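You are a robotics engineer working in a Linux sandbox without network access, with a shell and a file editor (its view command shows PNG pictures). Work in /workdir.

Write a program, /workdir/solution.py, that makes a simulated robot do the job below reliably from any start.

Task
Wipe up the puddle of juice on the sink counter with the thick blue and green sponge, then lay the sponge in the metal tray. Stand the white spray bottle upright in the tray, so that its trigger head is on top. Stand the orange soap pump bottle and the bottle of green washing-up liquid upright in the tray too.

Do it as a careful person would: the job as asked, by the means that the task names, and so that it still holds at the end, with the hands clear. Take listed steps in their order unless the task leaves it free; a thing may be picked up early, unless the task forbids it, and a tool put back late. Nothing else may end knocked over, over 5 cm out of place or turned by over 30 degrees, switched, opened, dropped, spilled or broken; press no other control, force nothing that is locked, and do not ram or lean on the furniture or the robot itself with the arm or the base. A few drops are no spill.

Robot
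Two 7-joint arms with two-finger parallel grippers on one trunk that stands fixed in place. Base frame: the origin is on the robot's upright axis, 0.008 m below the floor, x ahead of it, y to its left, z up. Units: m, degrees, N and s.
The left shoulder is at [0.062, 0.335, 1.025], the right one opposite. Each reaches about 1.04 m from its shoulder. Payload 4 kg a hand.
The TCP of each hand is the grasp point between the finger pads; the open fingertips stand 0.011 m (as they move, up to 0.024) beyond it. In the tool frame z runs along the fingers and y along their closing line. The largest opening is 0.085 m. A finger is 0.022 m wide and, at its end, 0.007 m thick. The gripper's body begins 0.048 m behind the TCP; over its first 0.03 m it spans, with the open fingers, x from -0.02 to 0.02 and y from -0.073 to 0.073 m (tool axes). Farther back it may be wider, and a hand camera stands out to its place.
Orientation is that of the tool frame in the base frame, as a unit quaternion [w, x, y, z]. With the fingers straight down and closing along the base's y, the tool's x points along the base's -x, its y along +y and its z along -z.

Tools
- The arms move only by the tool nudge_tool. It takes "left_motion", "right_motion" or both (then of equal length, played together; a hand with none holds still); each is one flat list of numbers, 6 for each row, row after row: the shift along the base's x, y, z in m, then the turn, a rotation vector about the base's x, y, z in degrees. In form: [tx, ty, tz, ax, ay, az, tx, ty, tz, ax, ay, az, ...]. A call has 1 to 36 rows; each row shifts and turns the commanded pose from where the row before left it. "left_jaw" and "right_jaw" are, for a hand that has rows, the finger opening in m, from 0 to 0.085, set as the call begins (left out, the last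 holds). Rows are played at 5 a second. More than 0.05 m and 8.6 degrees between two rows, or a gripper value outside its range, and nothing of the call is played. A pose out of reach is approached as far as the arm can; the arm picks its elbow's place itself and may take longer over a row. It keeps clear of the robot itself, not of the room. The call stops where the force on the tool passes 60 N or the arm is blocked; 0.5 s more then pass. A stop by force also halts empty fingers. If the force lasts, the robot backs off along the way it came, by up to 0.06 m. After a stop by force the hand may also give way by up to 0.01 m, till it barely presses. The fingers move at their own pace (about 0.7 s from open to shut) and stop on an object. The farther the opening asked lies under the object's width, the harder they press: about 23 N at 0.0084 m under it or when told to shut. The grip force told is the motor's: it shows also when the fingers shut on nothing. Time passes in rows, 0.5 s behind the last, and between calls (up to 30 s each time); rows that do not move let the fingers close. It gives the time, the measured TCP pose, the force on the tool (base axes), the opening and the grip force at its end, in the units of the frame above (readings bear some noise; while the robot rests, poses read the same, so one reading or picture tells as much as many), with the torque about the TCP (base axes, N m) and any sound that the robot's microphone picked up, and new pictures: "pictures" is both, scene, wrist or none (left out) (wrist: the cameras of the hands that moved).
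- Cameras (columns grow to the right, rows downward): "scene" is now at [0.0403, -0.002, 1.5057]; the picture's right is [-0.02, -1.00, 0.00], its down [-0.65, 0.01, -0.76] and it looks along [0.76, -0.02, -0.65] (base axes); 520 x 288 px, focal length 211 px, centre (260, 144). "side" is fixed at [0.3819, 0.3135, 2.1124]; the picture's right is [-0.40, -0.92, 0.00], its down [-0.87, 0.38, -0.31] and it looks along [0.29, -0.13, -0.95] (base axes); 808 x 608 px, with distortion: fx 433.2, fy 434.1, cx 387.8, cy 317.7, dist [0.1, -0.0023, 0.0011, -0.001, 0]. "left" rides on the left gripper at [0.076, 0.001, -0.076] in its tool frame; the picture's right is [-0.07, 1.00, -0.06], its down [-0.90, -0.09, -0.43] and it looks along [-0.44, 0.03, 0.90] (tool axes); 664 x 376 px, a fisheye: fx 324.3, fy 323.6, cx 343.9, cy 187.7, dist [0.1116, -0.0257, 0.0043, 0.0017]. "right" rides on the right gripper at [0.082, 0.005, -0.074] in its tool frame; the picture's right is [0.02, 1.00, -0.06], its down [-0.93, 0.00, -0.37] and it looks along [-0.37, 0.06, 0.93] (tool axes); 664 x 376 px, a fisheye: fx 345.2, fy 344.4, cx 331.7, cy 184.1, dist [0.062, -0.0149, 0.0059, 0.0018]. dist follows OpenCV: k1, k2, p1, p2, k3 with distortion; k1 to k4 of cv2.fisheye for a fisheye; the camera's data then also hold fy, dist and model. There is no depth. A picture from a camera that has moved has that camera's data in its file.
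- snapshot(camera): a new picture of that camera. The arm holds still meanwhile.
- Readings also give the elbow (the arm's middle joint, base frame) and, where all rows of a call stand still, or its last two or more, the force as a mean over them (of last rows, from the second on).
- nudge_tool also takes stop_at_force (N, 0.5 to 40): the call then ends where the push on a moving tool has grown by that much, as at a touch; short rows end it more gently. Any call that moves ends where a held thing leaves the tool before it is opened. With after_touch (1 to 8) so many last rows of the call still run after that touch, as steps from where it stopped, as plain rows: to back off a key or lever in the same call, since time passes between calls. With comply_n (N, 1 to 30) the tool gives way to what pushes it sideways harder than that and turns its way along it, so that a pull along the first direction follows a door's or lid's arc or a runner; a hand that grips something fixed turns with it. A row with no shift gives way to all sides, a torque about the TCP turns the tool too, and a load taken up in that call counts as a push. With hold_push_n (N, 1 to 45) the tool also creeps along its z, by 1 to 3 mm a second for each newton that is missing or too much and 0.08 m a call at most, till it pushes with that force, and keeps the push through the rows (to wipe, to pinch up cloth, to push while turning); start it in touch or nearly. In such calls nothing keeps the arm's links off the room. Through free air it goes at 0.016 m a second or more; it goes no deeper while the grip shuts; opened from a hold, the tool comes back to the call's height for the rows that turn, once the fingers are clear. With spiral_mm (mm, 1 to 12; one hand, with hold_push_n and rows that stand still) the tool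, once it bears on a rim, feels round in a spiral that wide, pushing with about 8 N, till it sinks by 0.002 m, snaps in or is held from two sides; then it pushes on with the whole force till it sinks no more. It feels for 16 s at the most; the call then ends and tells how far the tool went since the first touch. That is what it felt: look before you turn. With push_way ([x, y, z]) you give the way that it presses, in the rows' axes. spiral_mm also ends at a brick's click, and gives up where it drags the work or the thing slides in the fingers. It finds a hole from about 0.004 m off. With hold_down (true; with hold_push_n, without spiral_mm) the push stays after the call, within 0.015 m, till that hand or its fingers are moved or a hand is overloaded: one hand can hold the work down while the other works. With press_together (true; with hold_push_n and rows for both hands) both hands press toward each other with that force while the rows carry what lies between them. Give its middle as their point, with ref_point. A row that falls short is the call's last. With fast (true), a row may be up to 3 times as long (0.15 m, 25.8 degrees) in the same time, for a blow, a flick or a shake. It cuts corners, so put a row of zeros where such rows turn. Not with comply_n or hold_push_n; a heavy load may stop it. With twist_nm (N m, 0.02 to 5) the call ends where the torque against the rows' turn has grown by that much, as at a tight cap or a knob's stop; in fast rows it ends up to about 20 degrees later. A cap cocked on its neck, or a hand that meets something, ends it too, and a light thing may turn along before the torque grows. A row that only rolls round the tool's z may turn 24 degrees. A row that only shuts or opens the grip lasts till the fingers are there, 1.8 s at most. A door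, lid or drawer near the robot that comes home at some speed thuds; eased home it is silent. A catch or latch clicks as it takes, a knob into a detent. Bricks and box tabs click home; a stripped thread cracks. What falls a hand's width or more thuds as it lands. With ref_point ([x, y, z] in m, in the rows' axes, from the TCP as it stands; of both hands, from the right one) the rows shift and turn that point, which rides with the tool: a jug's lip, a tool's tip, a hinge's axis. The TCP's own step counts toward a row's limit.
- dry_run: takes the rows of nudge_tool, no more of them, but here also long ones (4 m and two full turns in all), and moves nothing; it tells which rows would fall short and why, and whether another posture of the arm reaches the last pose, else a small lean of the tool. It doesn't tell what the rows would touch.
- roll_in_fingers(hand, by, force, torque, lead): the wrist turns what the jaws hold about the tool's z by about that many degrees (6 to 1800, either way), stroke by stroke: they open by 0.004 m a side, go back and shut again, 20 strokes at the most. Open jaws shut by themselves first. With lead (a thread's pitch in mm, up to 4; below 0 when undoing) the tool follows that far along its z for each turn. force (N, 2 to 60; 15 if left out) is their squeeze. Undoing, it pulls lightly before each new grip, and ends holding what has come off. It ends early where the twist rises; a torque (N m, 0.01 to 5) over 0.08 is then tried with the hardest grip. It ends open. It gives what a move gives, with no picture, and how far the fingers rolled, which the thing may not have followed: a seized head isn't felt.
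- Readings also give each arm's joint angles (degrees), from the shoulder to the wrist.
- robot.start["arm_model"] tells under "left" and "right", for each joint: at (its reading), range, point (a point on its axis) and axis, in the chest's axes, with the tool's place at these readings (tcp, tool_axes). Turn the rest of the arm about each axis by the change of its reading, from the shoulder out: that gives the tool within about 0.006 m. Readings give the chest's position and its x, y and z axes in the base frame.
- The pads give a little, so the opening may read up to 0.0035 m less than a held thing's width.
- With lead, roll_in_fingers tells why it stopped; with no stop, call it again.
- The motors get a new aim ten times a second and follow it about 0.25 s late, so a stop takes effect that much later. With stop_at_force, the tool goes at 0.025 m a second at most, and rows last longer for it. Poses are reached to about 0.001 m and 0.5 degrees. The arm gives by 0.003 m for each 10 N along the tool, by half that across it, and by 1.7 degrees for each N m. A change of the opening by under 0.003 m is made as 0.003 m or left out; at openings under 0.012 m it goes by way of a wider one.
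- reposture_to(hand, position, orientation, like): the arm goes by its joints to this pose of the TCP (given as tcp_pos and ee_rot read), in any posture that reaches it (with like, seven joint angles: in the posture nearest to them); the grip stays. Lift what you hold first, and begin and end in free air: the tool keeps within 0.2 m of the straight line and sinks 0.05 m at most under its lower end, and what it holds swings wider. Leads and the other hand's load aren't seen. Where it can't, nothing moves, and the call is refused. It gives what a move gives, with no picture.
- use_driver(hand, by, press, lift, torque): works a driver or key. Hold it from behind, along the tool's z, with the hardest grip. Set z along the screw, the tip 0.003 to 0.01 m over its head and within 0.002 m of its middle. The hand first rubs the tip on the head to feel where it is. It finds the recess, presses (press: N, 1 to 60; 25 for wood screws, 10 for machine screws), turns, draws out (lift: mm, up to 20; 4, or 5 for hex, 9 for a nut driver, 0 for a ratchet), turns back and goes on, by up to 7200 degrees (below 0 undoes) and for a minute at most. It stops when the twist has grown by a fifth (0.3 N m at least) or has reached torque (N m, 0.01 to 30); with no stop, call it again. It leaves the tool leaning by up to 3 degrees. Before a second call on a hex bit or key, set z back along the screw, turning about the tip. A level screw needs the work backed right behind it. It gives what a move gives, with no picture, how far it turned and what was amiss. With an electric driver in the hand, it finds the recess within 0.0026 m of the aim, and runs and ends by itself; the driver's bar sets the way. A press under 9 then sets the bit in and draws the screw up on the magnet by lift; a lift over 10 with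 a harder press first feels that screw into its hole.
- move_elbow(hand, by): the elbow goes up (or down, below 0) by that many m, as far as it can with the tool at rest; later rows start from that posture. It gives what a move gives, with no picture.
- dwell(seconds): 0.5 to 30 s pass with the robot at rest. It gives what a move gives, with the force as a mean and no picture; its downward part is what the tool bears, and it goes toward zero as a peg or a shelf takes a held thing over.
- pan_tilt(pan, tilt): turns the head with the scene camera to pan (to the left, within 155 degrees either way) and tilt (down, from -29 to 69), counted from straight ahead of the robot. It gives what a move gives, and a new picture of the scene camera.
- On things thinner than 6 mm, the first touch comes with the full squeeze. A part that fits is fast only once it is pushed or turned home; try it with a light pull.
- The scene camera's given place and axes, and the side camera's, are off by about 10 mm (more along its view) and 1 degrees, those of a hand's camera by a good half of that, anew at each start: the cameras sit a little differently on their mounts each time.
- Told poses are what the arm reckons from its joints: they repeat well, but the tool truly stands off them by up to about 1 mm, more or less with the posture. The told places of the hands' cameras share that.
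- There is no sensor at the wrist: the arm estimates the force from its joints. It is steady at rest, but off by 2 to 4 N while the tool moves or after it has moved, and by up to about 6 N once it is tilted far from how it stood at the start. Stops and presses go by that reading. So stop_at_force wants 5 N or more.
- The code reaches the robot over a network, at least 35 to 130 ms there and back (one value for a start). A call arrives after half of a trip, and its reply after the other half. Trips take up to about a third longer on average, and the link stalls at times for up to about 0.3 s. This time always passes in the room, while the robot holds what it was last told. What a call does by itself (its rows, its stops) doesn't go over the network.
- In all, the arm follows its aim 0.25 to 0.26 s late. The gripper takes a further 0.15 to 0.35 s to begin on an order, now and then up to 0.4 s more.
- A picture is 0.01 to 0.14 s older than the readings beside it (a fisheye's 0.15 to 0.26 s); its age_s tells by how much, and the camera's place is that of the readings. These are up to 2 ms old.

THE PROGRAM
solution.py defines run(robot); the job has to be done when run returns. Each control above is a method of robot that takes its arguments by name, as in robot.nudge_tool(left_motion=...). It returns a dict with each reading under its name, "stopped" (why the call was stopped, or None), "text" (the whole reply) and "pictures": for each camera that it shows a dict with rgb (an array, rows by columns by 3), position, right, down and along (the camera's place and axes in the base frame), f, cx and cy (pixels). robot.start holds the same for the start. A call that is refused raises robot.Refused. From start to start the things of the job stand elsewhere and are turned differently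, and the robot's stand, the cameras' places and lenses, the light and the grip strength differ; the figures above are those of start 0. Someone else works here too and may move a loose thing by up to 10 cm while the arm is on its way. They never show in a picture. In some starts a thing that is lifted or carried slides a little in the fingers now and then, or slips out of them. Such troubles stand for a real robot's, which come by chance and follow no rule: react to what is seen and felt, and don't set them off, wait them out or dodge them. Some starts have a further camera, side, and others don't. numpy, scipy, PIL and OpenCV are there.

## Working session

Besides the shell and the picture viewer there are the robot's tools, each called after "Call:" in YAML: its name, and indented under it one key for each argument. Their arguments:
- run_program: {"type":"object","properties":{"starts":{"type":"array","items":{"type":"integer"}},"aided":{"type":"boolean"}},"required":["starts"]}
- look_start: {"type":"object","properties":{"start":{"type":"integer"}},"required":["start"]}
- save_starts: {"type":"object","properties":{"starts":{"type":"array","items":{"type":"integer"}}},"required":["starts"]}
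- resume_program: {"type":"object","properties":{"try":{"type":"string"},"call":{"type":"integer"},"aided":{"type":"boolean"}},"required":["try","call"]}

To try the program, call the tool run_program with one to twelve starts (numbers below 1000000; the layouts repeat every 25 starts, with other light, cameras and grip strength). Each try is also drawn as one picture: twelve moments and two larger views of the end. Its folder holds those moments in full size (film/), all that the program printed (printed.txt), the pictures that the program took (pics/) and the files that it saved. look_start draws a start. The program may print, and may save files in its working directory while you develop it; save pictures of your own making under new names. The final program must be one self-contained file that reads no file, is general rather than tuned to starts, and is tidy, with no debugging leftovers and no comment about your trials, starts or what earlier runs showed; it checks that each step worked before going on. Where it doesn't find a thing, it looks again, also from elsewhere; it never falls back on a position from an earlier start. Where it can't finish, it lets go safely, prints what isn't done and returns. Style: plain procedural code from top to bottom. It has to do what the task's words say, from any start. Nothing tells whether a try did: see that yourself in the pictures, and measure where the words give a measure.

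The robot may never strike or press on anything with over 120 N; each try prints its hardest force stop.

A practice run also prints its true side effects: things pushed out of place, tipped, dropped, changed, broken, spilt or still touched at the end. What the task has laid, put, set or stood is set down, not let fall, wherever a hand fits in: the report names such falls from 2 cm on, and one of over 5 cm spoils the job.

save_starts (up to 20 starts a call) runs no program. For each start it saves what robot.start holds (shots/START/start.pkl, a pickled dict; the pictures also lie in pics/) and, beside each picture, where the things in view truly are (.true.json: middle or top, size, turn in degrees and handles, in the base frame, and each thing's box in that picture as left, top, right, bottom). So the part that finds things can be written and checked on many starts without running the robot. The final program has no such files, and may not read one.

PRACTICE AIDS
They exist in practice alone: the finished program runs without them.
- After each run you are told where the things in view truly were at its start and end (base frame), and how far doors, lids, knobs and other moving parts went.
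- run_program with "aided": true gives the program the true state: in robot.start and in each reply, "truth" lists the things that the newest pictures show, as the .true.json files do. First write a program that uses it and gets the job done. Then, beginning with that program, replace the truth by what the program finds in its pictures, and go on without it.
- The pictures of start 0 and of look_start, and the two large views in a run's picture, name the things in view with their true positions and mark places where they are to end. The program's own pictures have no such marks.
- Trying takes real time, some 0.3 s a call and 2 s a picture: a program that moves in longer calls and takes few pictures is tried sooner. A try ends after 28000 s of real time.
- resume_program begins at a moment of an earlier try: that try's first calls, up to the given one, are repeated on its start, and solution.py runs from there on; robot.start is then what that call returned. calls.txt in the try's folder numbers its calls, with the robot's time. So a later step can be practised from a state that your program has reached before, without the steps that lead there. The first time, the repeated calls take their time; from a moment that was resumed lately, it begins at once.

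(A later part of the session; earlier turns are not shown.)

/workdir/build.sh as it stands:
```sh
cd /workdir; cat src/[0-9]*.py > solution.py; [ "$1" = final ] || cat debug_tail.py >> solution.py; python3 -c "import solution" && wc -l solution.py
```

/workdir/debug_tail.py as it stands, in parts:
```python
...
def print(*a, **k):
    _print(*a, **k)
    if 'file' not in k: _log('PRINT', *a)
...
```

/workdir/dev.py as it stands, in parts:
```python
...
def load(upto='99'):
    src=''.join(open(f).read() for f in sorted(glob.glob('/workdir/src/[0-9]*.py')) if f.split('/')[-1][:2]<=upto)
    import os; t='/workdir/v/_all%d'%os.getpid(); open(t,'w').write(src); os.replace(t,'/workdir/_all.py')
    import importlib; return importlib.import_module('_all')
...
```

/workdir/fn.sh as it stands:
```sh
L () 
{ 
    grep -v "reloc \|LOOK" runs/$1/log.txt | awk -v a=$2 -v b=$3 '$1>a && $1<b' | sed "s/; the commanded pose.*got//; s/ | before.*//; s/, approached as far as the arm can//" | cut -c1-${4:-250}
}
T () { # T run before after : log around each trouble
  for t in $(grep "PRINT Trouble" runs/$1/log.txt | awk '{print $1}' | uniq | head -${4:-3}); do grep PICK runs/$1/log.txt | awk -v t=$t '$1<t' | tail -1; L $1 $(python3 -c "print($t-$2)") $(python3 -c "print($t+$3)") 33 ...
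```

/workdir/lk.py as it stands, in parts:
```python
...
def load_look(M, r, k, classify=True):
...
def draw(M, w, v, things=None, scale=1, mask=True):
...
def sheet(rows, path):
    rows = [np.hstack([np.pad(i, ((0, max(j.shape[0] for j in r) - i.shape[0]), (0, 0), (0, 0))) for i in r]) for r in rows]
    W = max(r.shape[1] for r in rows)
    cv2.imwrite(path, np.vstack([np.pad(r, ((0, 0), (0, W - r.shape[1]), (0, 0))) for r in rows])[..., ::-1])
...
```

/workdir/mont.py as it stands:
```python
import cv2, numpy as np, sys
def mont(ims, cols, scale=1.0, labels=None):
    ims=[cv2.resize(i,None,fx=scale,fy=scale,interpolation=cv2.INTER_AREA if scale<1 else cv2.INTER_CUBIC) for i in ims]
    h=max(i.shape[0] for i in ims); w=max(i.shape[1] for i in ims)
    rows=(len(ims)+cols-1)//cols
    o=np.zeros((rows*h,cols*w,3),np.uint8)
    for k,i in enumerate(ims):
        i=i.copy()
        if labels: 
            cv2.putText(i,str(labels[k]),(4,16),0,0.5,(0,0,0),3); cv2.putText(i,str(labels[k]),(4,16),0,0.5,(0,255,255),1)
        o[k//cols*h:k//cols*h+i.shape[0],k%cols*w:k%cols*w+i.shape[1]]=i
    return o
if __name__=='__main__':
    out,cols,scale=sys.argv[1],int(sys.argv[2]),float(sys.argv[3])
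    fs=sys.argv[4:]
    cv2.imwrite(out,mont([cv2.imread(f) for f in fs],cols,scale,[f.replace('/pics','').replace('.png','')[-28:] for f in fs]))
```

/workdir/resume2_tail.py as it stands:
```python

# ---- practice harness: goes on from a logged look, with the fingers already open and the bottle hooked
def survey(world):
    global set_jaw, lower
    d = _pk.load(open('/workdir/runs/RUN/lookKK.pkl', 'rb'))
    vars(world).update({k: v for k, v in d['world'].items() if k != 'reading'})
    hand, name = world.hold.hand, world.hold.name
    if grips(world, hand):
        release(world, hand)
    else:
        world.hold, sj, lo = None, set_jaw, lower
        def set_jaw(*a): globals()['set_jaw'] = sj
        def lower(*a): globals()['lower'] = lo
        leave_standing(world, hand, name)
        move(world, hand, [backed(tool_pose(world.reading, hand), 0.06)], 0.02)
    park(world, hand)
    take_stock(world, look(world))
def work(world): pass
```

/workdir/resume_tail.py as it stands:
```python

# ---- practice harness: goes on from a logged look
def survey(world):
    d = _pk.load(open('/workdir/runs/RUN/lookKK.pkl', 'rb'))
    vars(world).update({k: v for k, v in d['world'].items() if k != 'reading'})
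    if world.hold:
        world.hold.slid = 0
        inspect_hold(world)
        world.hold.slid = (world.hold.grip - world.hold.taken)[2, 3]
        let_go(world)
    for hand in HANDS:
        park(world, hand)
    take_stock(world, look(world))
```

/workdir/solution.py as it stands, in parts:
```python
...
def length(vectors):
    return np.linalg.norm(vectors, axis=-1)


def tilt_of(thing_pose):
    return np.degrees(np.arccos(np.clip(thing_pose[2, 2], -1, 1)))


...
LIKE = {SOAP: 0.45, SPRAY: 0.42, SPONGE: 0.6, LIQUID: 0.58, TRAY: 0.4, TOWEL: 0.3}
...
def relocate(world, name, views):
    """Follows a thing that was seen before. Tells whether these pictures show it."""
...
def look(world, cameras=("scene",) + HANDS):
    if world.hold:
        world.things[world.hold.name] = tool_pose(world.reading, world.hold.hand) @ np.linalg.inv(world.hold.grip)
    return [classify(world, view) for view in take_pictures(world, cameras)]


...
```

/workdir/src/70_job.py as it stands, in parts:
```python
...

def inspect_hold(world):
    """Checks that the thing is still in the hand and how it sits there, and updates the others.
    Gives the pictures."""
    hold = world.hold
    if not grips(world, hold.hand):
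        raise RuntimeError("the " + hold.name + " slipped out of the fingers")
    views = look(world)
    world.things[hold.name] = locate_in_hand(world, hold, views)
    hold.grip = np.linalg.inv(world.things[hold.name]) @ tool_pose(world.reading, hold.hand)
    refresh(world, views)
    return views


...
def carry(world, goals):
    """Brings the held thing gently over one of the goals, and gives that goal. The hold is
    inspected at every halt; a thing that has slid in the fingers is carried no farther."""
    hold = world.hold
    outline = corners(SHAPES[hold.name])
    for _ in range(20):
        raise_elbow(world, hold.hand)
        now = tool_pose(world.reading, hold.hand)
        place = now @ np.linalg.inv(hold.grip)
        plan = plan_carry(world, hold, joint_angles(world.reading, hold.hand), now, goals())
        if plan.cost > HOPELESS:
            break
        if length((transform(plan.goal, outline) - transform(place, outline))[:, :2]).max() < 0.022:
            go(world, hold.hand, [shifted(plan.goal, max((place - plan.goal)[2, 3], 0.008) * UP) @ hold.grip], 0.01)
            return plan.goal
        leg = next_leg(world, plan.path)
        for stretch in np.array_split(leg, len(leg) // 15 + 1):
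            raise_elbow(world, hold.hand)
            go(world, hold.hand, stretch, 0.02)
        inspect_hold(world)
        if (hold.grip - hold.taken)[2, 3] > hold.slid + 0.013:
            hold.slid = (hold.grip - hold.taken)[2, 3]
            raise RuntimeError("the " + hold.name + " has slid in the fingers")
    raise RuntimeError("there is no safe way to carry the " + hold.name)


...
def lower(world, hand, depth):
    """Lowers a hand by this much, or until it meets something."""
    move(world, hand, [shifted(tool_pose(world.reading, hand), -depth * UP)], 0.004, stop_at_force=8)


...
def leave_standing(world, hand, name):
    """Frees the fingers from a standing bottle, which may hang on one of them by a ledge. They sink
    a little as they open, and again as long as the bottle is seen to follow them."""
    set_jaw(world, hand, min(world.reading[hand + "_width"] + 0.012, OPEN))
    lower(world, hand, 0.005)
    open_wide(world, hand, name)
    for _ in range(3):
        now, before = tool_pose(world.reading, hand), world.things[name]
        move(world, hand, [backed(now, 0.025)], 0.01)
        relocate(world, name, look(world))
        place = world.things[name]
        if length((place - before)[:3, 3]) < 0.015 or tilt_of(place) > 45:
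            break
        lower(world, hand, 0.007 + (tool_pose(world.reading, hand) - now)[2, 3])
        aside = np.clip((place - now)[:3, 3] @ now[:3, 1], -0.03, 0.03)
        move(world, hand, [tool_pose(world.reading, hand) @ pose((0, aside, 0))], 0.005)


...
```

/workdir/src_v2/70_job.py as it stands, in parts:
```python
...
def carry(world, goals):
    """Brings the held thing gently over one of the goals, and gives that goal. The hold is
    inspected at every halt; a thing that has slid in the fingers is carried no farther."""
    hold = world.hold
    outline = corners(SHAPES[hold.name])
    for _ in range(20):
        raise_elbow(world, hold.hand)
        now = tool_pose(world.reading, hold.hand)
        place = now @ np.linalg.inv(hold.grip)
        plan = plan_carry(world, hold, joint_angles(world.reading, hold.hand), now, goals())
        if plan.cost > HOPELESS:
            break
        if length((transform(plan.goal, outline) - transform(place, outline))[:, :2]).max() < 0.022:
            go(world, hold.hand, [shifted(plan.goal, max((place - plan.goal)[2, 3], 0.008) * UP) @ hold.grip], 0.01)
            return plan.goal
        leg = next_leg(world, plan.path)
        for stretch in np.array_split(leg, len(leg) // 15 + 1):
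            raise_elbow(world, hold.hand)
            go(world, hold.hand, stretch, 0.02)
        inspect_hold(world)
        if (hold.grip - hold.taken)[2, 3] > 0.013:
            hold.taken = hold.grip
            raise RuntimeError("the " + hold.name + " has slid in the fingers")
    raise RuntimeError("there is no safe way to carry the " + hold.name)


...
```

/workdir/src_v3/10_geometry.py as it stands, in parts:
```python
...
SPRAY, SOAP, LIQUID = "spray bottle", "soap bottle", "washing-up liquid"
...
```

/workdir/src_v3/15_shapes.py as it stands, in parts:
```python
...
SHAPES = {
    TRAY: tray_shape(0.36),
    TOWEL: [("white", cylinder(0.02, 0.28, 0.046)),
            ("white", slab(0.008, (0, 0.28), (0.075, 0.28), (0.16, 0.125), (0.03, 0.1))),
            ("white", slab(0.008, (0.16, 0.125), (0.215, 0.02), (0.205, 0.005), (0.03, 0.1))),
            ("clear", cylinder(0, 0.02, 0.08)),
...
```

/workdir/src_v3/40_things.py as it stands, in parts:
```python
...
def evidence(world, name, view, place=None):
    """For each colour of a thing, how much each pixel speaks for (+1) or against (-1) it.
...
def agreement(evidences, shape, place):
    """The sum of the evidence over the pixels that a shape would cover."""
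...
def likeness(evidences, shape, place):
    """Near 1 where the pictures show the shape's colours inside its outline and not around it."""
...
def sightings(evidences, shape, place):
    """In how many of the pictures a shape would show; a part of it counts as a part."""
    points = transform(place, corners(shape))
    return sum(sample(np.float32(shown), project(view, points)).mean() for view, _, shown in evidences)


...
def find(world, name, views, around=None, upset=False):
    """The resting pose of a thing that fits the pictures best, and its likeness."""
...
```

Call:
resume_program:
  try: "021_start59"
  call: 104
  aided: true

```text
start 59: the program ran to its end; ended at 170 s after 13 calls; force stops 0; side effects: none; picture: runs/023_start59/film.png
truly, at the start (base frame, m): sponge middle [0.758, 0.562, 0.936]; baking tray middle [0.622, -0.048, 0.933], turned 30.0 degrees; spray bottle middle [0.723, -0.358, 1.055], turned 84.0 degrees; hand soap bottle middle [0.951, -0.061, 0.989], turned -138.0 degrees; washing-up liquid bottle middle [0.797, 0.383, 1.022], turned -82.0 degrees
truly, at the end (base frame, m): sponge middle [0.492, -0.051, 0.941]; baking tray middle [0.622, -0.048, 0.933], turned 30.0 degrees; spray bottle middle [0.751, -0.038, 1.059], turned 126.0 degrees; hand soap bottle middle [0.951, -0.061, 0.989], turned -138.0 degrees; washing-up liquid bottle middle [0.797, 0.383, 1.022], turned -82.0 degrees
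truly, parts that move: spray bottle trigger turns from 0 (shut) to 20 (open) degrees: -0 at the start, -0 to -0 on the way, -0 at the end; swivel spout turns from -74 (shut) to 0 (open) degrees: 0 at the start, 0 to 0 on the way, 0 at the end; hand soap pump slides from 0 (shut) to 12 (open) mm: -0 at the start, -0 to -0 on the way, -0 at the end; hanging paper towel turns from 0 (shut) to 50 (open) degrees: -0 at the start, -0 to -0 on the way, -0 at the end
Not done: the soap bottle isn't in the tray as asked; the washing-up liquid isn't in the tray as asked.
```

```bash
cd /workdir && . fn.sh; for d in 022_start59 023_start59; do grep -v "LOOK\|reloc .* \(soap\|spon\|wash\|tray\)" runs/$d/log.txt | sed 's/stop_at_force/saf/; s/; the commanded.*got//; s/right_jaw/jaw/; s/ q \[[^]]*\]//' | cut -c1-200; done
```

```text
 157.1 #1 nudge r 1 {'jaw': 0.085} [0.7486, -0.0308, 1.1201] F [2.2, -0.4, -5.2] w 0.0853 0.1   
 158.5 #2 nudge r 4  [0.7251, -0.0244, 1.1219] F [3.2, -0.9, -4.6] w 0.0853 0.1    T:spra [0.719, -0.055, 1.061] y100.0 t2
 158.5   find  spray  at [0.72, -0.054, 1.058] yaw -79 tilt 0 ERR [1, 1, -3] dyaw 1 truetilt 2 q 0.36
 158.5   find {'upset': True} spray  at [0.72, -0.054, 1.058] yaw -79 tilt 0 ERR [1, 1, -3] dyaw 1 truetilt 2 q 0.36
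 158.5   reloc False spray  at [0.759, -0.035, 1.058] yaw -61 tilt 0 ERR [40, 20, -3] dyaw 19 truetilt 2
 162.4 #6 nudge r 4  [0.6666, -0.0071, 1.1227] F [3.0, 1.8, -6.1] w 0.0853 0.0    T:spra [0.674, -0.047, 1.061] y34.0 t2
 166.8 #7 nudge r 11  [0.4116, 0.0222, 1.4274] F [2.7, 0.1, 0.3] w 0.0853 0.1    T:spon [0.489, -0.05, 0.941] yNone tNone T:spra [0.712, 0.076, 0.959] y126.0 t87
 171.1 #8 repos r 0  [0.3835, -0.4882, 1.4445] F [1.6, 2.1, -1.5] w 0.0853 0.0   
 171.1   find  spray  at [1.017, -0.37, 1.054] yaw -130 tilt 0 ERR [305, -446, 95] dyaw -76 truetilt 87 q 0.13
 171.1   find {'upset': True} spray  at [0.713, 0.079, 0.952] yaw -56 tilt 90 ERR [1, 3, -7] dyaw -2 truetilt 87 q 0.48
 171.1   reloc True spray  at [0.713, 0.079, 0.952] yaw -56 tilt 90 ERR [1, 3, -7] dyaw -2 truetilt 87
 171.1 PRINT Not done: the spray bottle isn't in the tray as asked; the soap bottle isn't in the tray as asked; the washing-up liquid isn't in the tray as asked.
 171.1 END real 40 s cpu 5 s
 155.2 #1 nudge r 1 {'jaw': 0.0416} [0.7482, -0.0307, 1.1207] F [1.4, 0.7, -3.2] w 0.0416 0.0   
 157.2 #2 nudge r 3 {'saf': 8} [0.7485, -0.0306, 1.1154] F [2.0, 0.2, 0.9] w 0.042 0.0   
 159.1 #3 nudge r 1 {'jaw': 0.085} [0.7485, -0.0307, 1.1152] F [2.0, 0.2, 0.9] w 0.0853 0.0   
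 160.5 #4 nudge r 4  [0.7244, -0.0234, 1.1171] F [3.3, 0.1, -0.4] w 0.0853 0.1   
 160.5   reloc True spray  at [0.754, -0.038, 1.058] yaw -53 tilt 0 ERR [3, 0, -1] dyaw 1 truetilt 0
 162.6 #8 nudge r 5  [0.6675, -0.0067, 1.1194] F [3.6, 1.1, 0.4] w 0.0853 0.0   
 166.3 #9 nudge r 12  [0.4089, 0.0223, 1.4277] F [0.8, -1.7, -0.6] w 0.0853 0.0   
 169.9 #10 repos r 0  [0.3834, -0.4893, 1.4445] F [1.0, 1.1, -1.4] w 0.0853 0.0   
 169.9   reloc True spray  at [0.75, -0.032, 1.058] yaw -53 tilt 0 ERR [-1, 6, -1] dyaw 1 truetilt 0
 169.9 PRINT Not done: the soap bottle isn't in the tray as asked; the washing-up liquid isn't in the tray as asked.
 169.9 END real 28 s cpu 1 s
```

```bash
cd /workdir && cat > t44.py <<'E'
from dev import *; M=load(); from _all import *; import lk
rows=[]
for r in ('22:59','23:59'):
    w,vs,t=lk.load_look(M,r,1); n=SPRAY; b=w.things[n]
    p,q=find(w,n,vs,b[:3,3])
    for x in (b,p):
        seen=[evidence(w,n,v,x) for v in vs]; print(r,'like %.2f sight %.2f agree %.0f'%(likeness(seen,SHAPES[n],x),sightings(seen,SHAPES[n],x),agreement(seen,SHAPES[n],x)))
    rows.append([lk.draw(M,w,v,{n:p}) for v in vs])
lk.sheet(rows,'v/lk.png')
E
python3 t44.py
```

```text
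22:59 like 0.16 sight 1.56 agree 9273
22:59 like 0.61 sight 0.90 agree 51990
23:59 like 0.38 sight 1.58 agree 16248
23:59 like 0.56 sight 1.58 agree 26543
```

View /workdir/v/lk.png

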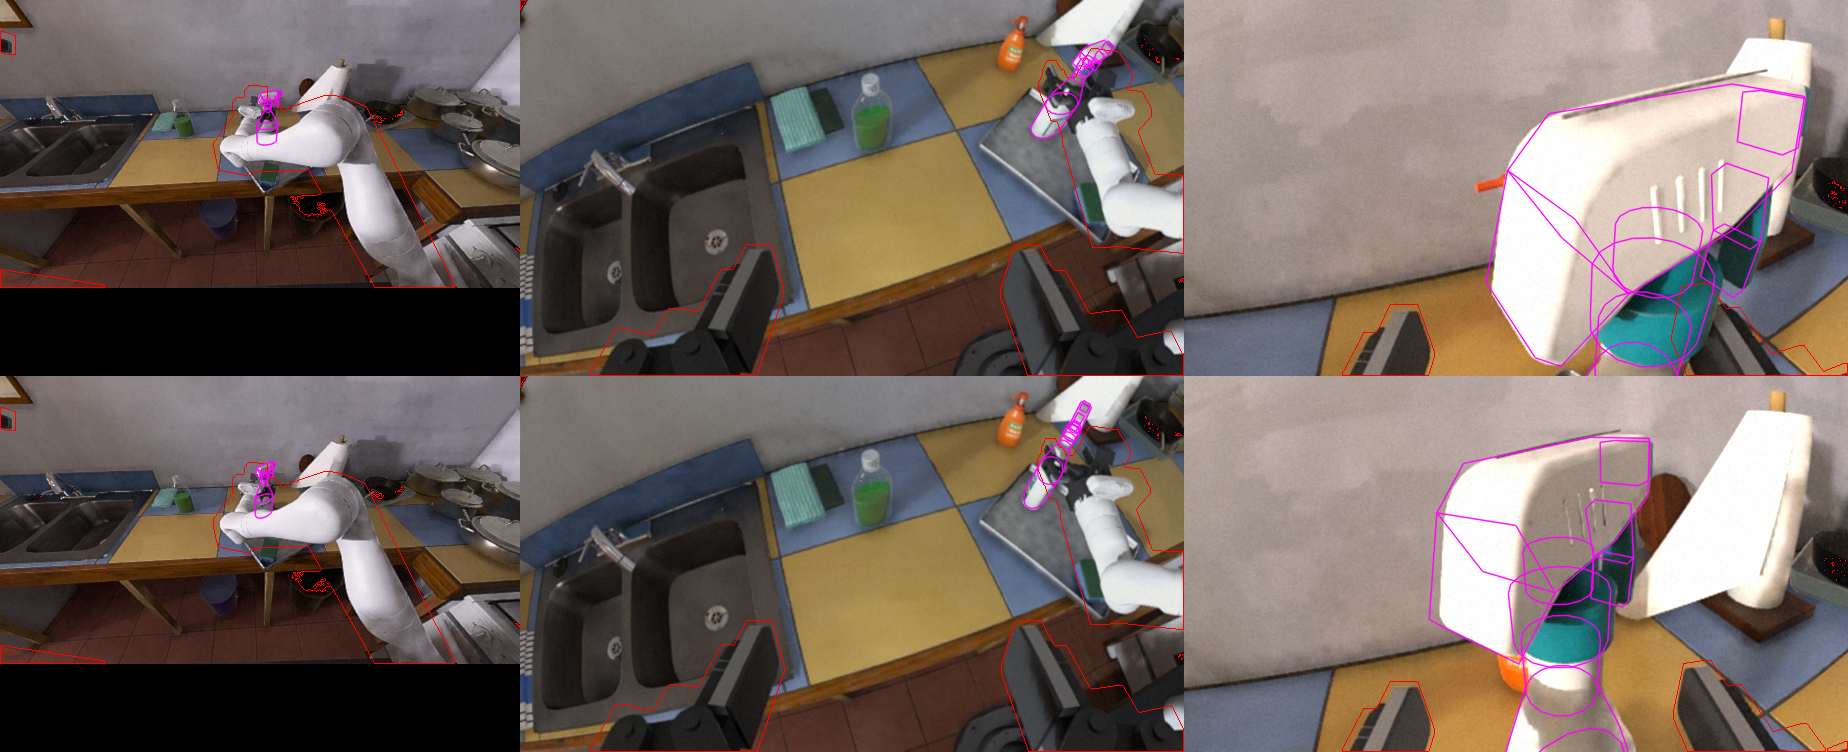

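```bash
cd /workdir && python3 - <<'E'
def sub(p,a,b):
    s=open(p).read(); assert s.count(a)==1,(p,a); open(p,'w').write(s.replace(a,b))
sub('src/70_job.py','''        relocate(world, name, look(world))
        place = world.things[name]
        if length((place - before)[:3, 3]) < 0.015 or tilt_of(place) > 45:
            break
''','''        place, quality = find(world, name, look(world), before[:3, 3])
        if quality < LIKE[name] / 2 or not 0.018 < length((place - before)[:3, 3]) < 0.07:
            break
        world.things[name] = place
''')
E
bash build.sh; sed "s/RUN/021_start59/; s/KK/20/" resume2_tail.py >> solution.py; python3 -c "import solution"
```

```text
1624 solution.py
```

Call:
resume_program:
  try: "021_start59"
  call: 108
  aided: true

```text
start 59: the program ran to its end; ended at 175 s after 17 calls; force stops 0; side effects: none; picture: runs/024_start59/film.png
truly, at the start (base frame, m): sponge middle [0.758, 0.562, 0.936]; baking tray middle [0.622, -0.048, 0.933], turned 30.0 degrees; spray bottle middle [0.723, -0.358, 1.055], turned 84.0 degrees; hand soap bottle middle [0.951, -0.061, 0.989], turned -138.0 degrees; washing-up liquid bottle middle [0.797, 0.383, 1.022], turned -82.0 degrees
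truly, at the end (base frame, m): sponge middle [0.492, -0.051, 0.941]; baking tray middle [0.622, -0.048, 0.933], turned 30.0 degrees; spray bottle middle [0.72, -0.06, 1.059], turned 98.0 degrees; hand soap bottle middle [0.951, -0.061, 0.989], turned -138.0 degrees; washing-up liquid bottle middle [0.797, 0.383, 1.022], turned -82.0 degrees
truly, parts that move: spray bottle trigger turns from 0 (shut) to 20 (open) degrees: -0 at the start, -0 to -0 on the way, -0 at the end; hand soap pump slides from 0 (shut) to 12 (open) mm: -0 at the start, -0 to -0 on the way, -0 at the end; hanging paper towel turns from 0 (shut) to 50 (open) degrees: -0 at the start, -0 to -0 on the way, -0 at the end
Not done: the soap bottle isn't in the tray as asked; the washing-up liquid isn't in the tray as asked.
```

```bash
cd /workdir && for d in 024_start59; do grep -v "LOOK\|reloc .* \(soap\|spon\|wash\|tray\)" runs/$d/log.txt | sed 's/stop_at_force/saf/; s/; the commanded.*got//; s/right_jaw/jaw/; s/ q \[[^]]*\]//' | cut -c1-200; done
```

```text
 157.1 #1 nudge r 1 {'jaw': 0.085} [0.7486, -0.0308, 1.1201] F [2.2, -0.4, -5.2] w 0.0853 0.1   
 158.5 #2 nudge r 4  [0.7251, -0.0244, 1.1219] F [3.2, -0.9, -4.6] w 0.0853 0.1    T:spra [0.719, -0.055, 1.061] y100.0 t2
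 158.5   find  spray  at [0.72, -0.053, 1.058] yaw -80 tilt 0 ERR [1, 2, -3] dyaw -0 truetilt 2 q 0.38
 160.8 #6 nudge r 4 {'saf': 8} [0.7248, -0.0243, 1.1134] F [2.4, -0.5, 0.7] w 0.0853 0.4    T:spra [0.722, -0.055, 1.061] y98.0 t2
 163.6 #7 nudge r 7  [0.7171, -0.0478, 1.1134] F [3.4, 1.5, 0.3] w 0.0853 0.1    T:spra [0.72, -0.06, 1.059] y98.0 t0
 165.0 #8 nudge r 4  [0.6929, -0.0403, 1.1146] F [3.1, 1.0, -0.4] w 0.0853 0.0   
 165.0   find  spray  at [0.722, -0.062, 1.058] yaw -81 tilt 0 ERR [2, -2, -1] dyaw 1 truetilt 0 q 0.60
 167.4 #12 nudge r 4  [0.6356, -0.0237, 1.117] F [4.1, 0.5, -0.3] w 0.0853 0.0   
 171.4 #13 nudge r 11  [0.4106, 0.0202, 1.427] F [2.4, 0.9, -0.5] w 0.0853 0.0   
 175.0 #14 repos r 0  [0.3832, -0.4887, 1.4446] F [0.7, 1.2, -1.8] w 0.0853 0.0   
 175.0   reloc True spray  at [0.718, -0.054, 1.058] yaw -79 tilt 0 ERR [-2, 6, -1] dyaw 3 truetilt 0
 175.0 PRINT Not done: the soap bottle isn't in the tray as asked; the washing-up liquid isn't in the tray as asked.
 175.0 END real 34 s cpu 2 s
```

```bash
cd /workdir && python3 - <<'E'
def sub(p,a,b):
    s=open(p).read(); assert s.count(a)==1,(p,a); open(p,'w').write(s.replace(a,b))
sub('src/70_job.py','''        if (hold.grip - hold.taken)[2, 3] > hold.slid + 0.013:
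            hold.slid = (hold.grip - hold.taken)[2, 3]
''','''        if (hold.grip - hold.taken)[2, 3] > 0.013:
            hold.taken = hold.grip
''')
sub('src/55_plan.py',' slid=0,','')
sub('src/70_job.py','lower(world, hand, 0.007 + ','lower(world, hand, 0.009 + ')
sub('resume_tail.py','''        world.hold.slid = 0
        inspect_hold(world)
        world.hold.slid = (world.hold.grip - world.hold.taken)[2, 3]
''','''        inspect_hold(world)
        world.hold.taken = world.hold.grip
''')
E
bash build.sh && sed 's/RUN/019_start41/; s/KK/22/' resume_tail.py >> solution.py; echo "def work(world): pass" >> solution.py
```

```text
1624 solution.py
```

Call:
resume_program:
  try: "019_start41"
  call: 119
  aided: true

```text
start 41: the program ran to its end; ended at 220 s after 32 calls; force stops 0; side effects: hand soap tipped; hand soap was dropped, not set down; hand soap bottle was let fall 5 cm into its place; picture: runs/025_start41/film.png
truly, at the start (base frame, m): sponge middle [0.672, 0.561, 0.934]; baking tray middle [0.717, 0.083, 0.93], turned -49.0 degrees; spray bottle middle [0.833, -0.344, 1.052], turned -46.0 degrees; hand soap bottle middle [1.0, 0.045, 0.986], turned 3.0 degrees; washing-up liquid bottle middle [0.934, 0.381, 1.019], turned 154.0 degrees
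truly, at the end (base frame, m): sponge middle [0.592, 0.121, 0.937]; baking tray middle [0.713, 0.092, 0.929], turned -45.0 degrees; spray bottle middle [0.73, -0.033, 1.056], turned -19.0 degrees; hand soap bottle middle [0.923, -0.018, 0.945], turned 44.0 degrees; washing-up liquid bottle middle [0.934, 0.381, 1.019], turned 154.0 degrees
truly, parts that move: hand soap pump slides from 0 (shut) to 12 (open) mm: -0 at the start, -0 to -0 on the way, -0 at the end; spray bottle trigger turns from 0 (shut) to 20 (open) degrees: -0 at the start, -0 to -0 on the way, -0 at the end; hanging paper towel turns from 0 (shut) to 50 (open) degrees: -0 at the start, -0 to -0 on the way, -0 at the end
Not done: the soap bottle isn't in the tray as asked; the washing-up liquid isn't in the tray as asked.
```

```bash
cd /workdir && for d in 025_start41; do grep -v "LOOK\|reloc .* \(spra\|spon\|wash\|tray\)\|find.*washin" runs/$d/log.txt | sed 's/stop_at_force/saf/; s/; the commanded.*got//; s/left_jaw/jaw/; s/ q \[[^]]*\]//; s/ | before.*//' | cut -c1-180 | tail -n +7; done; bash build.sh; rm -rf src_v3; cp -r src src_v3
```

```text
 193.4 #15 nudge l 2  [0.9765, 0.0271, 1.1235] F [0.8, -3.6, -6.2] w 0.0243 24.6   
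 197.3 #16 nudge l 18 {'saf': 6} [0.9761, 0.0255, 1.0742] F [-0.4, -1.1, -2.6] w 0.0243 24.6 row 16 (left hand): FORCE   T:soap [0.98, 0.016, 0.987] y5.0 t3
 197.3   INHAND soap b at [0.984, 0.019, 0.984] yaw 12 tilt 0 ERR [4, 3, -3] dyaw 7 truetilt 3 slid 1
 199.5 #20 nudge l 1 {'jaw': 0.0363} [0.9761, 0.0255, 1.0736] F [1.2, -2.8, -3.0] w 0.0369 0.0    T:soap [0.979, 0.013, 0.986] y5.0 t1
 200.7 #21 nudge l 3 {'saf': 8} [0.976, 0.026, 1.0735] F [1.6, -3.1, 1.3] w 0.0369 0.1   
 202.3 #22 nudge l 1 {'jaw': 0.085} [0.9764, 0.0264, 1.0761] F [0.7, -0.2, 2.3] w 0.0852 0.0    T:soap [0.969, 0.007, 0.989] y3.0 t9
 203.7 #23 nudge l 4  [0.9562, 0.0385, 1.0769] F [2.5, -2.5, 0.2] w 0.0849 0.0    T:soap [0.956, 0.016, 0.99] y7.0 t13
 203.7   find  soap b at [0.928, 0.038, 0.987] yaw 63 tilt 0 ERR [-28, 22, -3] dyaw 56 truetilt 13 q 0.17
 205.7 #27 nudge l 4  [0.903, 0.0679, 1.08] F [1.3, -3.0, -6.4] w 0.0852 0.0    T:spon [0.59, 0.12, 0.937] yNone tNone T:tray [0.711, 0.093, 0.929] y-45.0 t0 T:spra [0.73, -0.032, 
 210.3 #28 nudge l 15  [0.5456, 0.2309, 1.4284] F [0.3, -1.5, -1.3] w 0.0852 0.0    T:soap [0.923, -0.018, 0.945] y44.0 t83
 219.6 #29 repos l 0  [0.3441, 0.551, 1.4453] F [0.0, 0.2, -2.1] w 0.0852 0.1   
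 219.6   find  soap b at [0.939, -0.048, 0.987] yaw -28 tilt 0 ERR [16, -30, 42] dyaw -72 truetilt 83 q 0.24
 219.6   find {'upset': True} soap b at [0.92, -0.021, 0.951] yaw -140 tilt 90 ERR [-3, -3, 6] dyaw -4 truetilt 83 q 0.61
 219.6   reloc True soap b at [0.92, -0.021, 0.951] yaw -140 tilt 90 ERR [-3, -3, 6] dyaw -4 truetilt 83
 219.6 PRINT Not done: the soap bottle isn't in the tray as asked; the washing-up liquid isn't in the tray as asked.
 219.6 END real 84 s cpu 4 s
1624 solution.py
```

Call:
run_program:
  starts: [62,63,64,65,66,67,68,69,75,76,77,78]
  aided: true

```text
start 62: the program ran to its end; ended at 280 s after 220 calls; force stops 0; side effects: none; picture: runs/026_start62/film.png
truly, at the start (base frame, m): sponge middle [0.602, 0.441, 0.941]; baking tray middle [0.679, -0.156, 0.937], turned 89.0 degrees; spray bottle middle [0.574, -0.48, 1.06], turned 77.0 degrees; hand soap bottle middle [0.928, -0.084, 0.994], turned -135.0 degrees; washing-up liquid bottle middle [0.832, 0.293, 1.026], turned 105.0 degrees; spray bottle trigger middle [0.566, -0.515, 1.15], turned to -0.0 degrees (shut 0.0, open 20.0)
truly, at the end (base frame, m): sponge middle [0.624, -0.07, 0.945]; baking tray middle [0.679, -0.156, 0.937], turned 89.0 degrees; spray bottle middle [0.737, -0.262, 1.063], turned 104.0 degrees; hand soap bottle middle [0.604, -0.273, 0.998], turned -168.0 degrees; washing-up liquid bottle middle [0.739, -0.052, 1.03], turned 72.0 degrees
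truly, parts that move: spray bottle trigger turns from 0 (shut) to 20 (open) degrees: -0 at the start, -0 to -0 on the way, -0 at the end; hand soap pump slides from 0 (shut) to 12 (open) mm: -0 at the start, -0 to -0 on the way, -0 at the end; hanging paper towel turns from 0 (shut) to 50 (open) degrees: -0 at the start, -0 to -0 on the way, -0 at the end
Done.

start 63: the program ran to its end; ended at 267 s after 236 calls; force stops 0; side effects: none; picture: runs/026_start63/film.png
truly, at the start (base frame, m): sponge middle [0.751, 0.532, 0.944]; baking tray middle [0.648, -0.133, 0.941], turned -175.0 degrees; spray bottle middle [0.67, -0.457, 1.063], turned -35.0 degrees; hand soap bottle middle [0.958, 0.265, 0.997], turned 144.0 degrees; washing-up liquid bottle middle [0.754, 0.389, 1.029], turned -27.0 degrees; spray bottle trigger middle [0.64, -0.436, 1.153], turned to -0.0 degrees (shut 0.0, open 20.0)
truly, at the end (base frame, m): sponge middle [0.528, -0.102, 0.949]; baking tray middle [0.648, -0.133, 0.941], turned -175.0 degrees; spray bottle middle [0.545, -0.217, 1.068], turned 4.0 degrees; hand soap bottle middle [0.782, -0.193, 1.001], turned 90.0 degrees; washing-up liquid bottle middle [0.749, -0.053, 1.034], turned -38.0 degrees; spray bottle trigger middle [0.508, -0.219, 1.158], turned to -0.0 degrees (shut 0.0, open 20.0)
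truly, parts that move: spray bottle trigger turns from 0 (shut) to 20 (open) degrees: -0 at the start, -0 to -0 on the way, -0 at the end; hand soap pump slides from 0 (shut) to 12 (open) mm: -0 at the start, -0 to -0 on the way, -0 at the end; swivel spout turns from -74 (shut) to 0 (open) degrees: 0 at the start, 0 to 0 on the way, 0 at the end; hanging paper towel turns from 0 (shut) to 50 (open) degrees: -0 at the start, -0 to -0 on the way, -0 at the end
Done.

start 64: the program ran to its end; ended at 398 s after 240 calls; force stops 0; side effects: sponge was laid on the spill, not wiped over it; picture: runs/026_start64/film.png
truly, at the start (base frame, m): sponge middle [0.589, 0.591, 0.929]; baking tray middle [0.724, -0.007, 0.926], turned 83.0 degrees; spray bottle middle [0.469, -0.593, 1.048], turned 101.0 degrees; hand soap bottle middle [0.921, -0.18, 0.982], turned -106.0 degrees; washing-up liquid bottle middle [0.835, 0.465, 1.014], turned 35.0 degrees
truly, at the end (base frame, m): sponge middle [0.589, 0.591, 0.929]; baking tray middle [0.724, -0.007, 0.926], turned 83.0 degrees; spray bottle middle [0.648, -0.136, 1.052], turned 156.0 degrees; hand soap bottle middle [0.794, -0.157, 0.986], turned -75.0 degrees; washing-up liquid bottle middle [0.814, 0.111, 1.019], turned 35.0 degrees
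truly, parts that move: spray bottle trigger turns from 0 (shut) to 20 (open) degrees: -0 at the start, -0 to -0 on the way, -0 at the end; hanging paper towel turns from 0 (shut) to 50 (open) degrees: -0 at the start, -0 to -0 on the way, -0 at the end; hand soap pump slides from 0 (shut) to 12 (open) mm: -0 at the start, -0 to -0 on the way, -0 at the end
Not done: the puddle isn't wiped up; the sponge isn't in the tray as asked.

start 65: the program ran to its end; ended at 283 s after 220 calls; force stops 0; side effects: none; picture: runs/026_start65/film.png
truly, at the start (base frame, m): sponge middle [0.733, 0.344, 0.932]; baking tray middle [0.724, -0.095, 0.928], turned 99.0 degrees; spray bottle middle [0.62, -0.502, 1.051], turned 162.0 degrees; hand soap bottle middle [0.936, 0.129, 0.985], turned -3.0 degrees; washing-up liquid bottle middle [0.833, 0.24, 1.017], turned -1.0 degrees
truly, at the end (base frame, m): sponge middle [0.647, -0.016, 0.936]; baking tray middle [0.724, -0.095, 0.928], turned 99.0 degrees; spray bottle middle [0.686, -0.219, 1.055], turned 157.0 degrees; hand soap bottle middle [0.777, -0.12, 0.989], turned -55.0 degrees; washing-up liquid bottle middle [0.759, 0.031, 1.021], turned -32.0 degrees
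truly, parts that move: spray bottle trigger turns from 0 (shut) to 20 (open) degrees: -0 at the start, -0 to -0 on the way, -0 at the end; hand soap pump slides from 0 (shut) to 12 (open) mm: -0 at the start, -0 to -0 on the way, -0 at the end; hanging paper towel turns from 0 (shut) to 50 (open) degrees: -0 at the start, -0 to -0 on the way, -0 at the end
Done.

start 66: the program ran to its end; ended at 273 s after 217 calls; force stops 0; side effects: none; picture: runs/026_start66/film.png
truly, at the start (base frame, m): sponge middle [0.672, 0.561, 0.934]; baking tray middle [0.717, 0.083, 0.93], turned -49.0 degrees; spray bottle middle [0.833, -0.344, 1.052], turned -46.0 degrees; hand soap bottle middle [1.0, 0.045, 0.986], turned 3.0 degrees; washing-up liquid bottle middle [0.934, 0.381, 1.019], turned 154.0 degrees
truly, at the end (base frame, m): sponge middle [0.605, 0.122, 0.937]; baking tray middle [0.717, 0.083, 0.929], turned -49.0 degrees; spray bottle middle [0.725, -0.039, 1.056], turned -23.0 degrees; hand soap bottle middle [0.849, 0.037, 0.99], turned -27.0 degrees; washing-up liquid bottle middle [0.698, 0.213, 1.023], turned 123.0 degrees
truly, parts that move: spray bottle trigger turns from 0 (shut) to 20 (open) degrees: -0 at the start, -0 to -0 on the way, -0 at the end; hand soap pump slides from 0 (shut) to 12 (open) mm: -0 at the start, -0 to -0 on the way, -0 at the end; hanging paper towel turns from 0 (shut) to 50 (open) degrees: -0 at the start, -0 to -0 on the way, -0 at the end
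Done.

start 67: the program ran to its end; ended at 780 s after 376 calls; force stops 0; side effects: sponge was laid on the spill, not wiped over it; picture: runs/026_start67/film.png
truly, at the start (base frame, m): sponge middle [0.487, 0.543, 0.935]; baking tray middle [0.615, 0.153, 0.932], turned 4.0 degrees; spray bottle middle [0.717, -0.254, 1.054], turned -100.0 degrees; hand soap bottle middle [0.907, -0.07, 0.988], turned 145.0 degrees; washing-up liquid bottle middle [0.804, 0.394, 1.021], turned -93.0 degrees; spray bottle trigger middle [0.723, -0.218, 1.144], turned to -0.0 degrees (shut 0.0, open 20.0)
truly, at the end (base frame, m): sponge middle [0.487, 0.543, 0.935]; baking tray middle [0.615, 0.153, 0.932], turned 4.0 degrees; spray bottle middle [0.709, 0.209, 1.058], turned -100.0 degrees; hand soap bottle middle [0.737, 0.085, 0.992], turned 153.0 degrees; washing-up liquid bottle middle [0.804, 0.394, 1.021], turned -93.0 degrees
truly, parts that move: spray bottle trigger turns from 0 (shut) to 20 (open) degrees: -0 at the start, -0 to -0 on the way, -0 at the end; hanging paper towel turns from 0 (shut) to 50 (open) degrees: -0 at the start, -0 to -0 on the way, -0 at the end; hand soap pump slides from 0 (shut) to 12 (open) mm: -0 at the start, -0 to -0 on the way, -0 at the end
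Trouble: there is no safe way to take the washing-up liquid
Trouble: there is no safe way to take the washing-up liquid
Trouble: there is no safe way to take the washing-up liquid
Trouble: there is no safe way to take the washing-up liquid
Trouble: there is no safe way to take the washing-up liquid
Trouble: there is no safe way to take the washing-up liquid
Trouble: there is no safe way to take the washing-up liquid
Trouble: there is no safe way to take the washing-up liquid
Trouble: there is no safe way to take the washing-up liquid
Not done: the puddle isn't wiped up; the sponge isn't in the tray as asked; the washing-up liquid isn't in the tray as asked.

start 68: the program ran to its end; ended at 265 s after 209 calls; force stops 0; side effects: none; picture: runs/026_start68/film.png
truly, at the start (base frame, m): sponge middle [0.349, 0.735, 0.937]; baking tray middle [0.534, 0.382, 0.933], turned 133.0 degrees; spray bottle middle [0.815, 0.014, 1.055], turned 21.0 degrees; hand soap bottle middle [0.522, 0.67, 0.989], turned 13.0 degrees; washing-up liquid bottle middle [0.642, 0.788, 1.022], turned -9.0 degrees; hand soap pump middle [0.52, 0.665, 1.085], slid to -0.0 (shut 0.0, open 0.012); spray bottle trigger middle [0.781, 0.001, 1.146], turned to -0.0 degrees (shut 0.0, open 20.0)
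truly, at the end (base frame, m): sponge middle [0.412, 0.413, 0.941]; baking tray middle [0.534, 0.382, 0.933], turned 133.0 degrees; spray bottle middle [0.577, 0.241, 1.059], turned 27.0 degrees; hand soap bottle middle [0.685, 0.333, 0.994], turned -36.0 degrees; washing-up liquid bottle middle [0.505, 0.517, 1.026], turned -70.0 degrees; washing-up liquid cap middle [0.505, 0.517, 1.119], turned -70.0 degrees
truly, parts that move: hand soap pump slides from 0 (shut) to 12 (open) mm: -0 at the start, -0 to -0 on the way, -0 at the end; spray bottle trigger turns from 0 (shut) to 20 (open) degrees: -0 at the start, -0 to -0 on the way, -0 at the end; hanging paper towel turns from 0 (shut) to 50 (open) degrees: -0 at the start, -0 to -0 on the way, -0 at the end
Done.

start 69: the program ran to its end; ended at 295 s after 220 calls; force stops 0; side effects: none; picture: runs/026_start69/film.png
truly, at the start (base frame, m): sponge middle [0.825, 0.433, 0.94]; baking tray middle [0.622, 0.131, 0.937], turned -10.0 degrees; spray bottle middle [0.47, -0.535, 1.059], turned -94.0 degrees; hand soap bottle middle [0.926, 0.213, 0.993], turned 4.0 degrees; washing-up liquid bottle middle [0.958, 0.322, 1.025], turned -18.0 degrees
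truly, at the end (base frame, m): sponge middle [0.519, 0.195, 0.945]; baking tray middle [0.622, 0.131, 0.937], turned -10.0 degrees; spray bottle middle [0.521, 0.067, 1.063], turned 4.0 degrees; hand soap bottle middle [0.726, 0.012, 0.997], turned -61.0 degrees; washing-up liquid bottle middle [0.743, 0.176, 1.029], turned -37.0 degrees; spray bottle trigger middle [0.485, 0.065, 1.154], turned to -0.0 degrees (shut 0.0, open 20.0)
truly, parts that move: spray bottle trigger turns from 0 (shut) to 20 (open) degrees: -0 at the start, -0 to -0 on the way, -0 at the end; hand soap pump slides from 0 (shut) to 12 (open) mm: -0 at the start, -0 to -0 on the way, -0 at the end
Done.

start 75: the program ran to its end; ended at 305 s after 238 calls; force stops 0; side effects: none; picture: runs/026_start75/film.png
truly, at the start (base frame, m): sponge middle [0.519, 0.515, 0.944]; baking tray middle [0.66, -0.072, 0.94], turned -138.0 degrees; spray bottle middle [0.71, -0.466, 1.062], turned -96.0 degrees; hand soap bottle middle [0.942, 0.123, 0.997], turned 60.0 degrees; washing-up liquid bottle middle [0.966, 0.368, 1.029], turned -132.0 degrees
truly, at the end (base frame, m): sponge middle [0.549, -0.105, 0.948]; baking tray middle [0.66, -0.072, 0.94], turned -138.0 degrees; spray bottle middle [0.773, -0.044, 1.066], turned -94.0 degrees; hand soap bottle middle [0.62, -0.212, 1.001], turned 55.0 degrees; washing-up liquid bottle middle [0.681, 0.048, 1.033], turned -131.0 degrees
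truly, parts that move: spray bottle trigger turns from 0 (shut) to 20 (open) degrees: -0 at the start, -0 to -0 on the way, -0 at the end; hand soap pump slides from 0 (shut) to 12 (open) mm: -0 at the start, -0 to -0 on the way, -0 at the end; hanging paper towel turns from 0 (shut) to 50 (open) degrees: -0 at the start, -0 to -0 on the way, -0 at the end
Done.

start 76: the program ran to its end; ended at 334 s after 306 calls; force stops 0; side effects: none; picture: runs/026_start76/film.png
truly, at the start (base frame, m): sponge middle [0.74, 0.041, 0.929]; baking tray middle [0.494, -0.377, 0.924], turned 128.0 degrees; spray bottle middle [0.231, -0.588, 1.046], turned -8.0 degrees; hand soap bottle middle [0.81, -0.473, 0.981], turned 99.0 degrees; washing-up liquid bottle middle [0.824, -0.612, 1.013], turned -90.0 degrees; spray bottle trigger middle [0.194, -0.583, 1.137], turned to -0.0 degrees (shut 0.0, open 20.0)
truly, at the end (base frame, m): sponge middle [0.468, -0.276, 0.932]; baking tray middle [0.494, -0.377, 0.924], turned 128.0 degrees; spray bottle middle [0.409, -0.379, 1.051], turned -24.0 degrees; hand soap bottle middle [0.494, -0.502, 0.985], turned 128.0 degrees; washing-up liquid bottle middle [0.608, -0.417, 1.017], turned -91.0 degrees; spray bottle trigger middle [0.376, -0.365, 1.141], turned to -0.0 degrees (shut 0.0, open 20.0)
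truly, parts that move: spray bottle trigger turns from 0 (shut) to 20 (open) degrees: -0 at the start, -0 to -0 on the way, -0 at the end; hand soap pump slides from 0 (shut) to 12 (open) mm: -0 at the start, -0 to -0 on the way, -0 at the end; hanging paper towel turns from 0 (shut) to 50 (open) degrees: -0 at the start, -0 to -0 on the way, -0 at the end
Trouble: the washing-up liquid has slid in the fingers
Trouble: the washing-up liquid has slid in the fingers
Done.

start 77: the program ran to its end; ended at 257 s after 213 calls; force stops 0; side effects: none; picture: runs/026_start77/film.png
truly, at the start (base frame, m): sponge middle [0.577, 0.483, 0.942]; baking tray middle [0.667, 0.1, 0.937], turned 178.0 degrees; spray bottle middle [0.508, -0.326, 1.06], turned -62.0 degrees; hand soap bottle middle [0.923, -0.185, 0.994], turned -112.0 degrees; washing-up liquid bottle middle [0.963, 0.101, 1.027], turned -149.0 degrees; spray bottle trigger middle [0.491, -0.293, 1.151], turned to -0.0 degrees (shut 0.0, open 20.0)
truly, at the end (base frame, m): sponge middle [0.566, 0.151, 0.945]; baking tray middle [0.667, 0.1, 0.937], turned 178.0 degrees; spray bottle middle [0.559, 0.027, 1.064], turned -14.0 degrees; hand soap bottle middle [0.787, 0.024, 0.998], turned -97.0 degrees; washing-up liquid bottle middle [0.776, 0.146, 1.031], turned -147.0 degrees
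truly, parts that move: spray bottle trigger turns from 0 (shut) to 20 (open) degrees: -0 at the start, -0 to -0 on the way, -0 at the end; hand soap pump slides from 0 (shut) to 12 (open) mm: -0 at the start, -0 to -0 on the way, -0 at the end; hanging paper towel turns from 0 (shut) to 50 (open) degrees: -0 at the start, -0 to -0 on the way, -0 at the end
Done.

start 78: the program ran to its end; ended at 268 s after 215 calls; force stops 0; side effects: none; picture: runs/026_start78/film.png
truly, at the start (base frame, m): sponge middle [0.519, 0.536, 0.944]; baking tray middle [0.61, -0.058, 0.941], turned 134.0 degrees; spray bottle middle [0.614, -0.513, 1.062], turned 130.0 degrees; hand soap bottle middle [0.941, 0.174, 0.996], turned -52.0 degrees; washing-up liquid bottle middle [0.747, 0.343, 1.029], turned -109.0 degrees
truly, at the end (base frame, m): sponge middle [0.481, -0.019, 0.949]; baking tray middle [0.61, -0.058, 0.941], turned 134.0 degrees; spray bottle middle [0.636, -0.201, 1.067], turned 162.0 degrees; hand soap bottle middle [0.767, -0.097, 1.001], turned -65.0 degrees; washing-up liquid bottle middle [0.562, 0.09, 1.034], turned -128.0 degrees
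truly, parts that move: spray bottle trigger turns from 0 (shut) to 20 (open) degrees: -0 at the start, -0 to -0 on the way, -0 at the end; hand soap pump slides from 0 (shut) to 12 (open) mm: -0 at the start, -0 to -0 on the way, -0 at the end; hanging paper towel turns from 0 (shut) to 50 (open) degrees: -0 at the start, -0 to -0 on the way, -0 at the end
Done.
```

```bash
cd /workdir && for s in 64 67; do grep " find \|puddle\|LOOK" runs/026_start$s/log.txt | head -16 | cut -c1-170; echo; done; cat > t45.py <<'E'
from dev import *; M=load(); from _all import *; import lk
rows=[]
for r in sys.argv[1:]:
    w,vs,t=lk.load_look(M,r,1); print(r,{k:np.round(v,2).tolist() for k,v in w.casts.items()})
    rows.append([vs[i].rgb for i in (0,1,3)])
lk.sheet(rows,'v/lk.png')
E
python3 t45.py 26:64 26:67
```

```text
  31.6 LOOK 1 survey h 0.9108 front 0.460 back 1.000
  31.6   find  soap b at [0.924, -0.181, 0.98] yaw -108 tilt 0 ERR [3, -1, -2] dyaw -2 truetilt 0 q 0.70
  31.6   find  spray  at [0.47, -0.595, 1.046] yaw -80 tilt 0 ERR [1, -2, -2] dyaw -1 truetilt 0 q 0.65
  31.6   find  sponge at [0.325, -1.335, 0.927] yaw 0 tilt 0 ERR [-264, -1926, -2] q 0.00
  31.6   find {'upset': True} sponge at [0.885, 0.385, 0.941] yaw 120 tilt 90 ERR [296, -206, 12] q -0.02
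  31.6   find  washin at [0.839, 0.466, 1.012] yaw -142 tilt 0 ERR [4, 1, -2] dyaw 3 truetilt 0 q 0.80
  31.6   find  tray at [0.72, -0.013, 0.923] yaw 83 tilt 0 ERR [-4, -6, -3] dyaw 0 truetilt 0 q 0.54
  31.6   find {'upset': True} tray at [0.72, -0.013, 0.923] yaw 83 tilt 0 ERR [-4, -6, -3] dyaw 0 truetilt 0 q 0.54
  31.6   find  paper  at [0.927, -0.494, 0.911] yaw 79 tilt 0 q 0.61
  31.6   puddle ([0.689, 0.388, 0.911], 'tint 0.149')
  57.4   find  sponge at [0.325, -1.335, 0.927] yaw 0 tilt 0 ERR [-264, -1926, -2] q 0.00
  57.4   find {'upset': True} sponge at [0.6, 0.603, 0.941] yaw -50 tilt 90 ERR [11, 12, 12] q 0.56
  69.9   find  sponge at [0.305, -1.335, 0.927] yaw 0 tilt 0 ERR [-284, -1926, -2] q 0.00
  69.9   find {'upset': True} sponge at [0.601, 0.605, 0.941] yaw -50 tilt 90 ERR [12, 14, 12] q 0.55
  85.2   find  sponge at [0.857, 0.467, 0.927] yaw -170 tilt 0 ERR [268, -124, -2] q -0.00
  85.2   find {'upset': True} sponge at [0.6, 0.61, 0.941] yaw -49 tilt 90 ERR [11, 19, 12] q 0.50

  30.7 LOOK 1 survey h 0.9170 front 0.652 back 1.016
  30.7   find  soap b at [0.906, -0.066, 0.986] yaw 149 tilt 0 ERR [-1, 4, -2] dyaw 4 truetilt 0 q 0.71
  30.7   find  spray  at [0.719, -0.252, 1.052] yaw 79 tilt 0 ERR [2, 2, -2] dyaw -1 truetilt 0 q 0.72
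  30.7   find  sponge at [0.815, 0.4, 0.933] yaw 21 tilt 0 ERR [328, -143, -2] q 0.41
  30.7   find {'upset': True} sponge at [0.815, 0.4, 0.933] yaw 21 tilt 0 ERR [328, -143, -2] q 0.41
  30.7   find  washin at [0.804, 0.396, 1.019] yaw 80 tilt 0 ERR [0, 2, -2] dyaw -7 truetilt 0 q 0.79
  30.7   find  tray at [0.615, 0.151, 0.93] yaw 5 tilt 0 ERR [0, -2, -2] dyaw 1 truetilt 0 q 0.91
  30.7   find  paper  at [0.998, -0.397, 0.917] yaw 90 tilt 0 q 0.61
  30.7   puddle None
  53.5   find  sponge at [0.814, 0.403, 0.933] yaw -130 tilt 0 ERR [327, -140, -2] q -0.00
  53.5   find {'upset': True} sponge at [0.814, 0.403, 0.933] yaw -130 tilt 0 ERR [327, -140, -2] q -0.00
  53.5   puddle None
  67.3   find  sponge at [0.81, 0.399, 0.933] yaw 60 tilt 0 ERR [323, -144, -2] q -0.00
  67.3   find {'upset': True} sponge at [0.81, 0.399, 0.933] yaw 60 tilt 0 ERR [323, -144, -2] q -0.00
  67.3   puddle None
  82.9   find  sponge at [0.808, 0.396, 0.933] yaw 60 tilt 0 ERR [321, -147, -2] q -0.00

26:64 {'scene': [0.009999999776482582, -0.05000000074505806], 'left': [0.019999999552965164, -0.03999999910593033], 'right': [-0.0, -0.029999999329447746]}
26:67 {'scene': [0.05999999865889549, -0.03999999910593033], 'left': [-0.029999999329447746, -0.03999999910593033], 'right': [0.11999999731779099, 0.05000000074505806]}
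```

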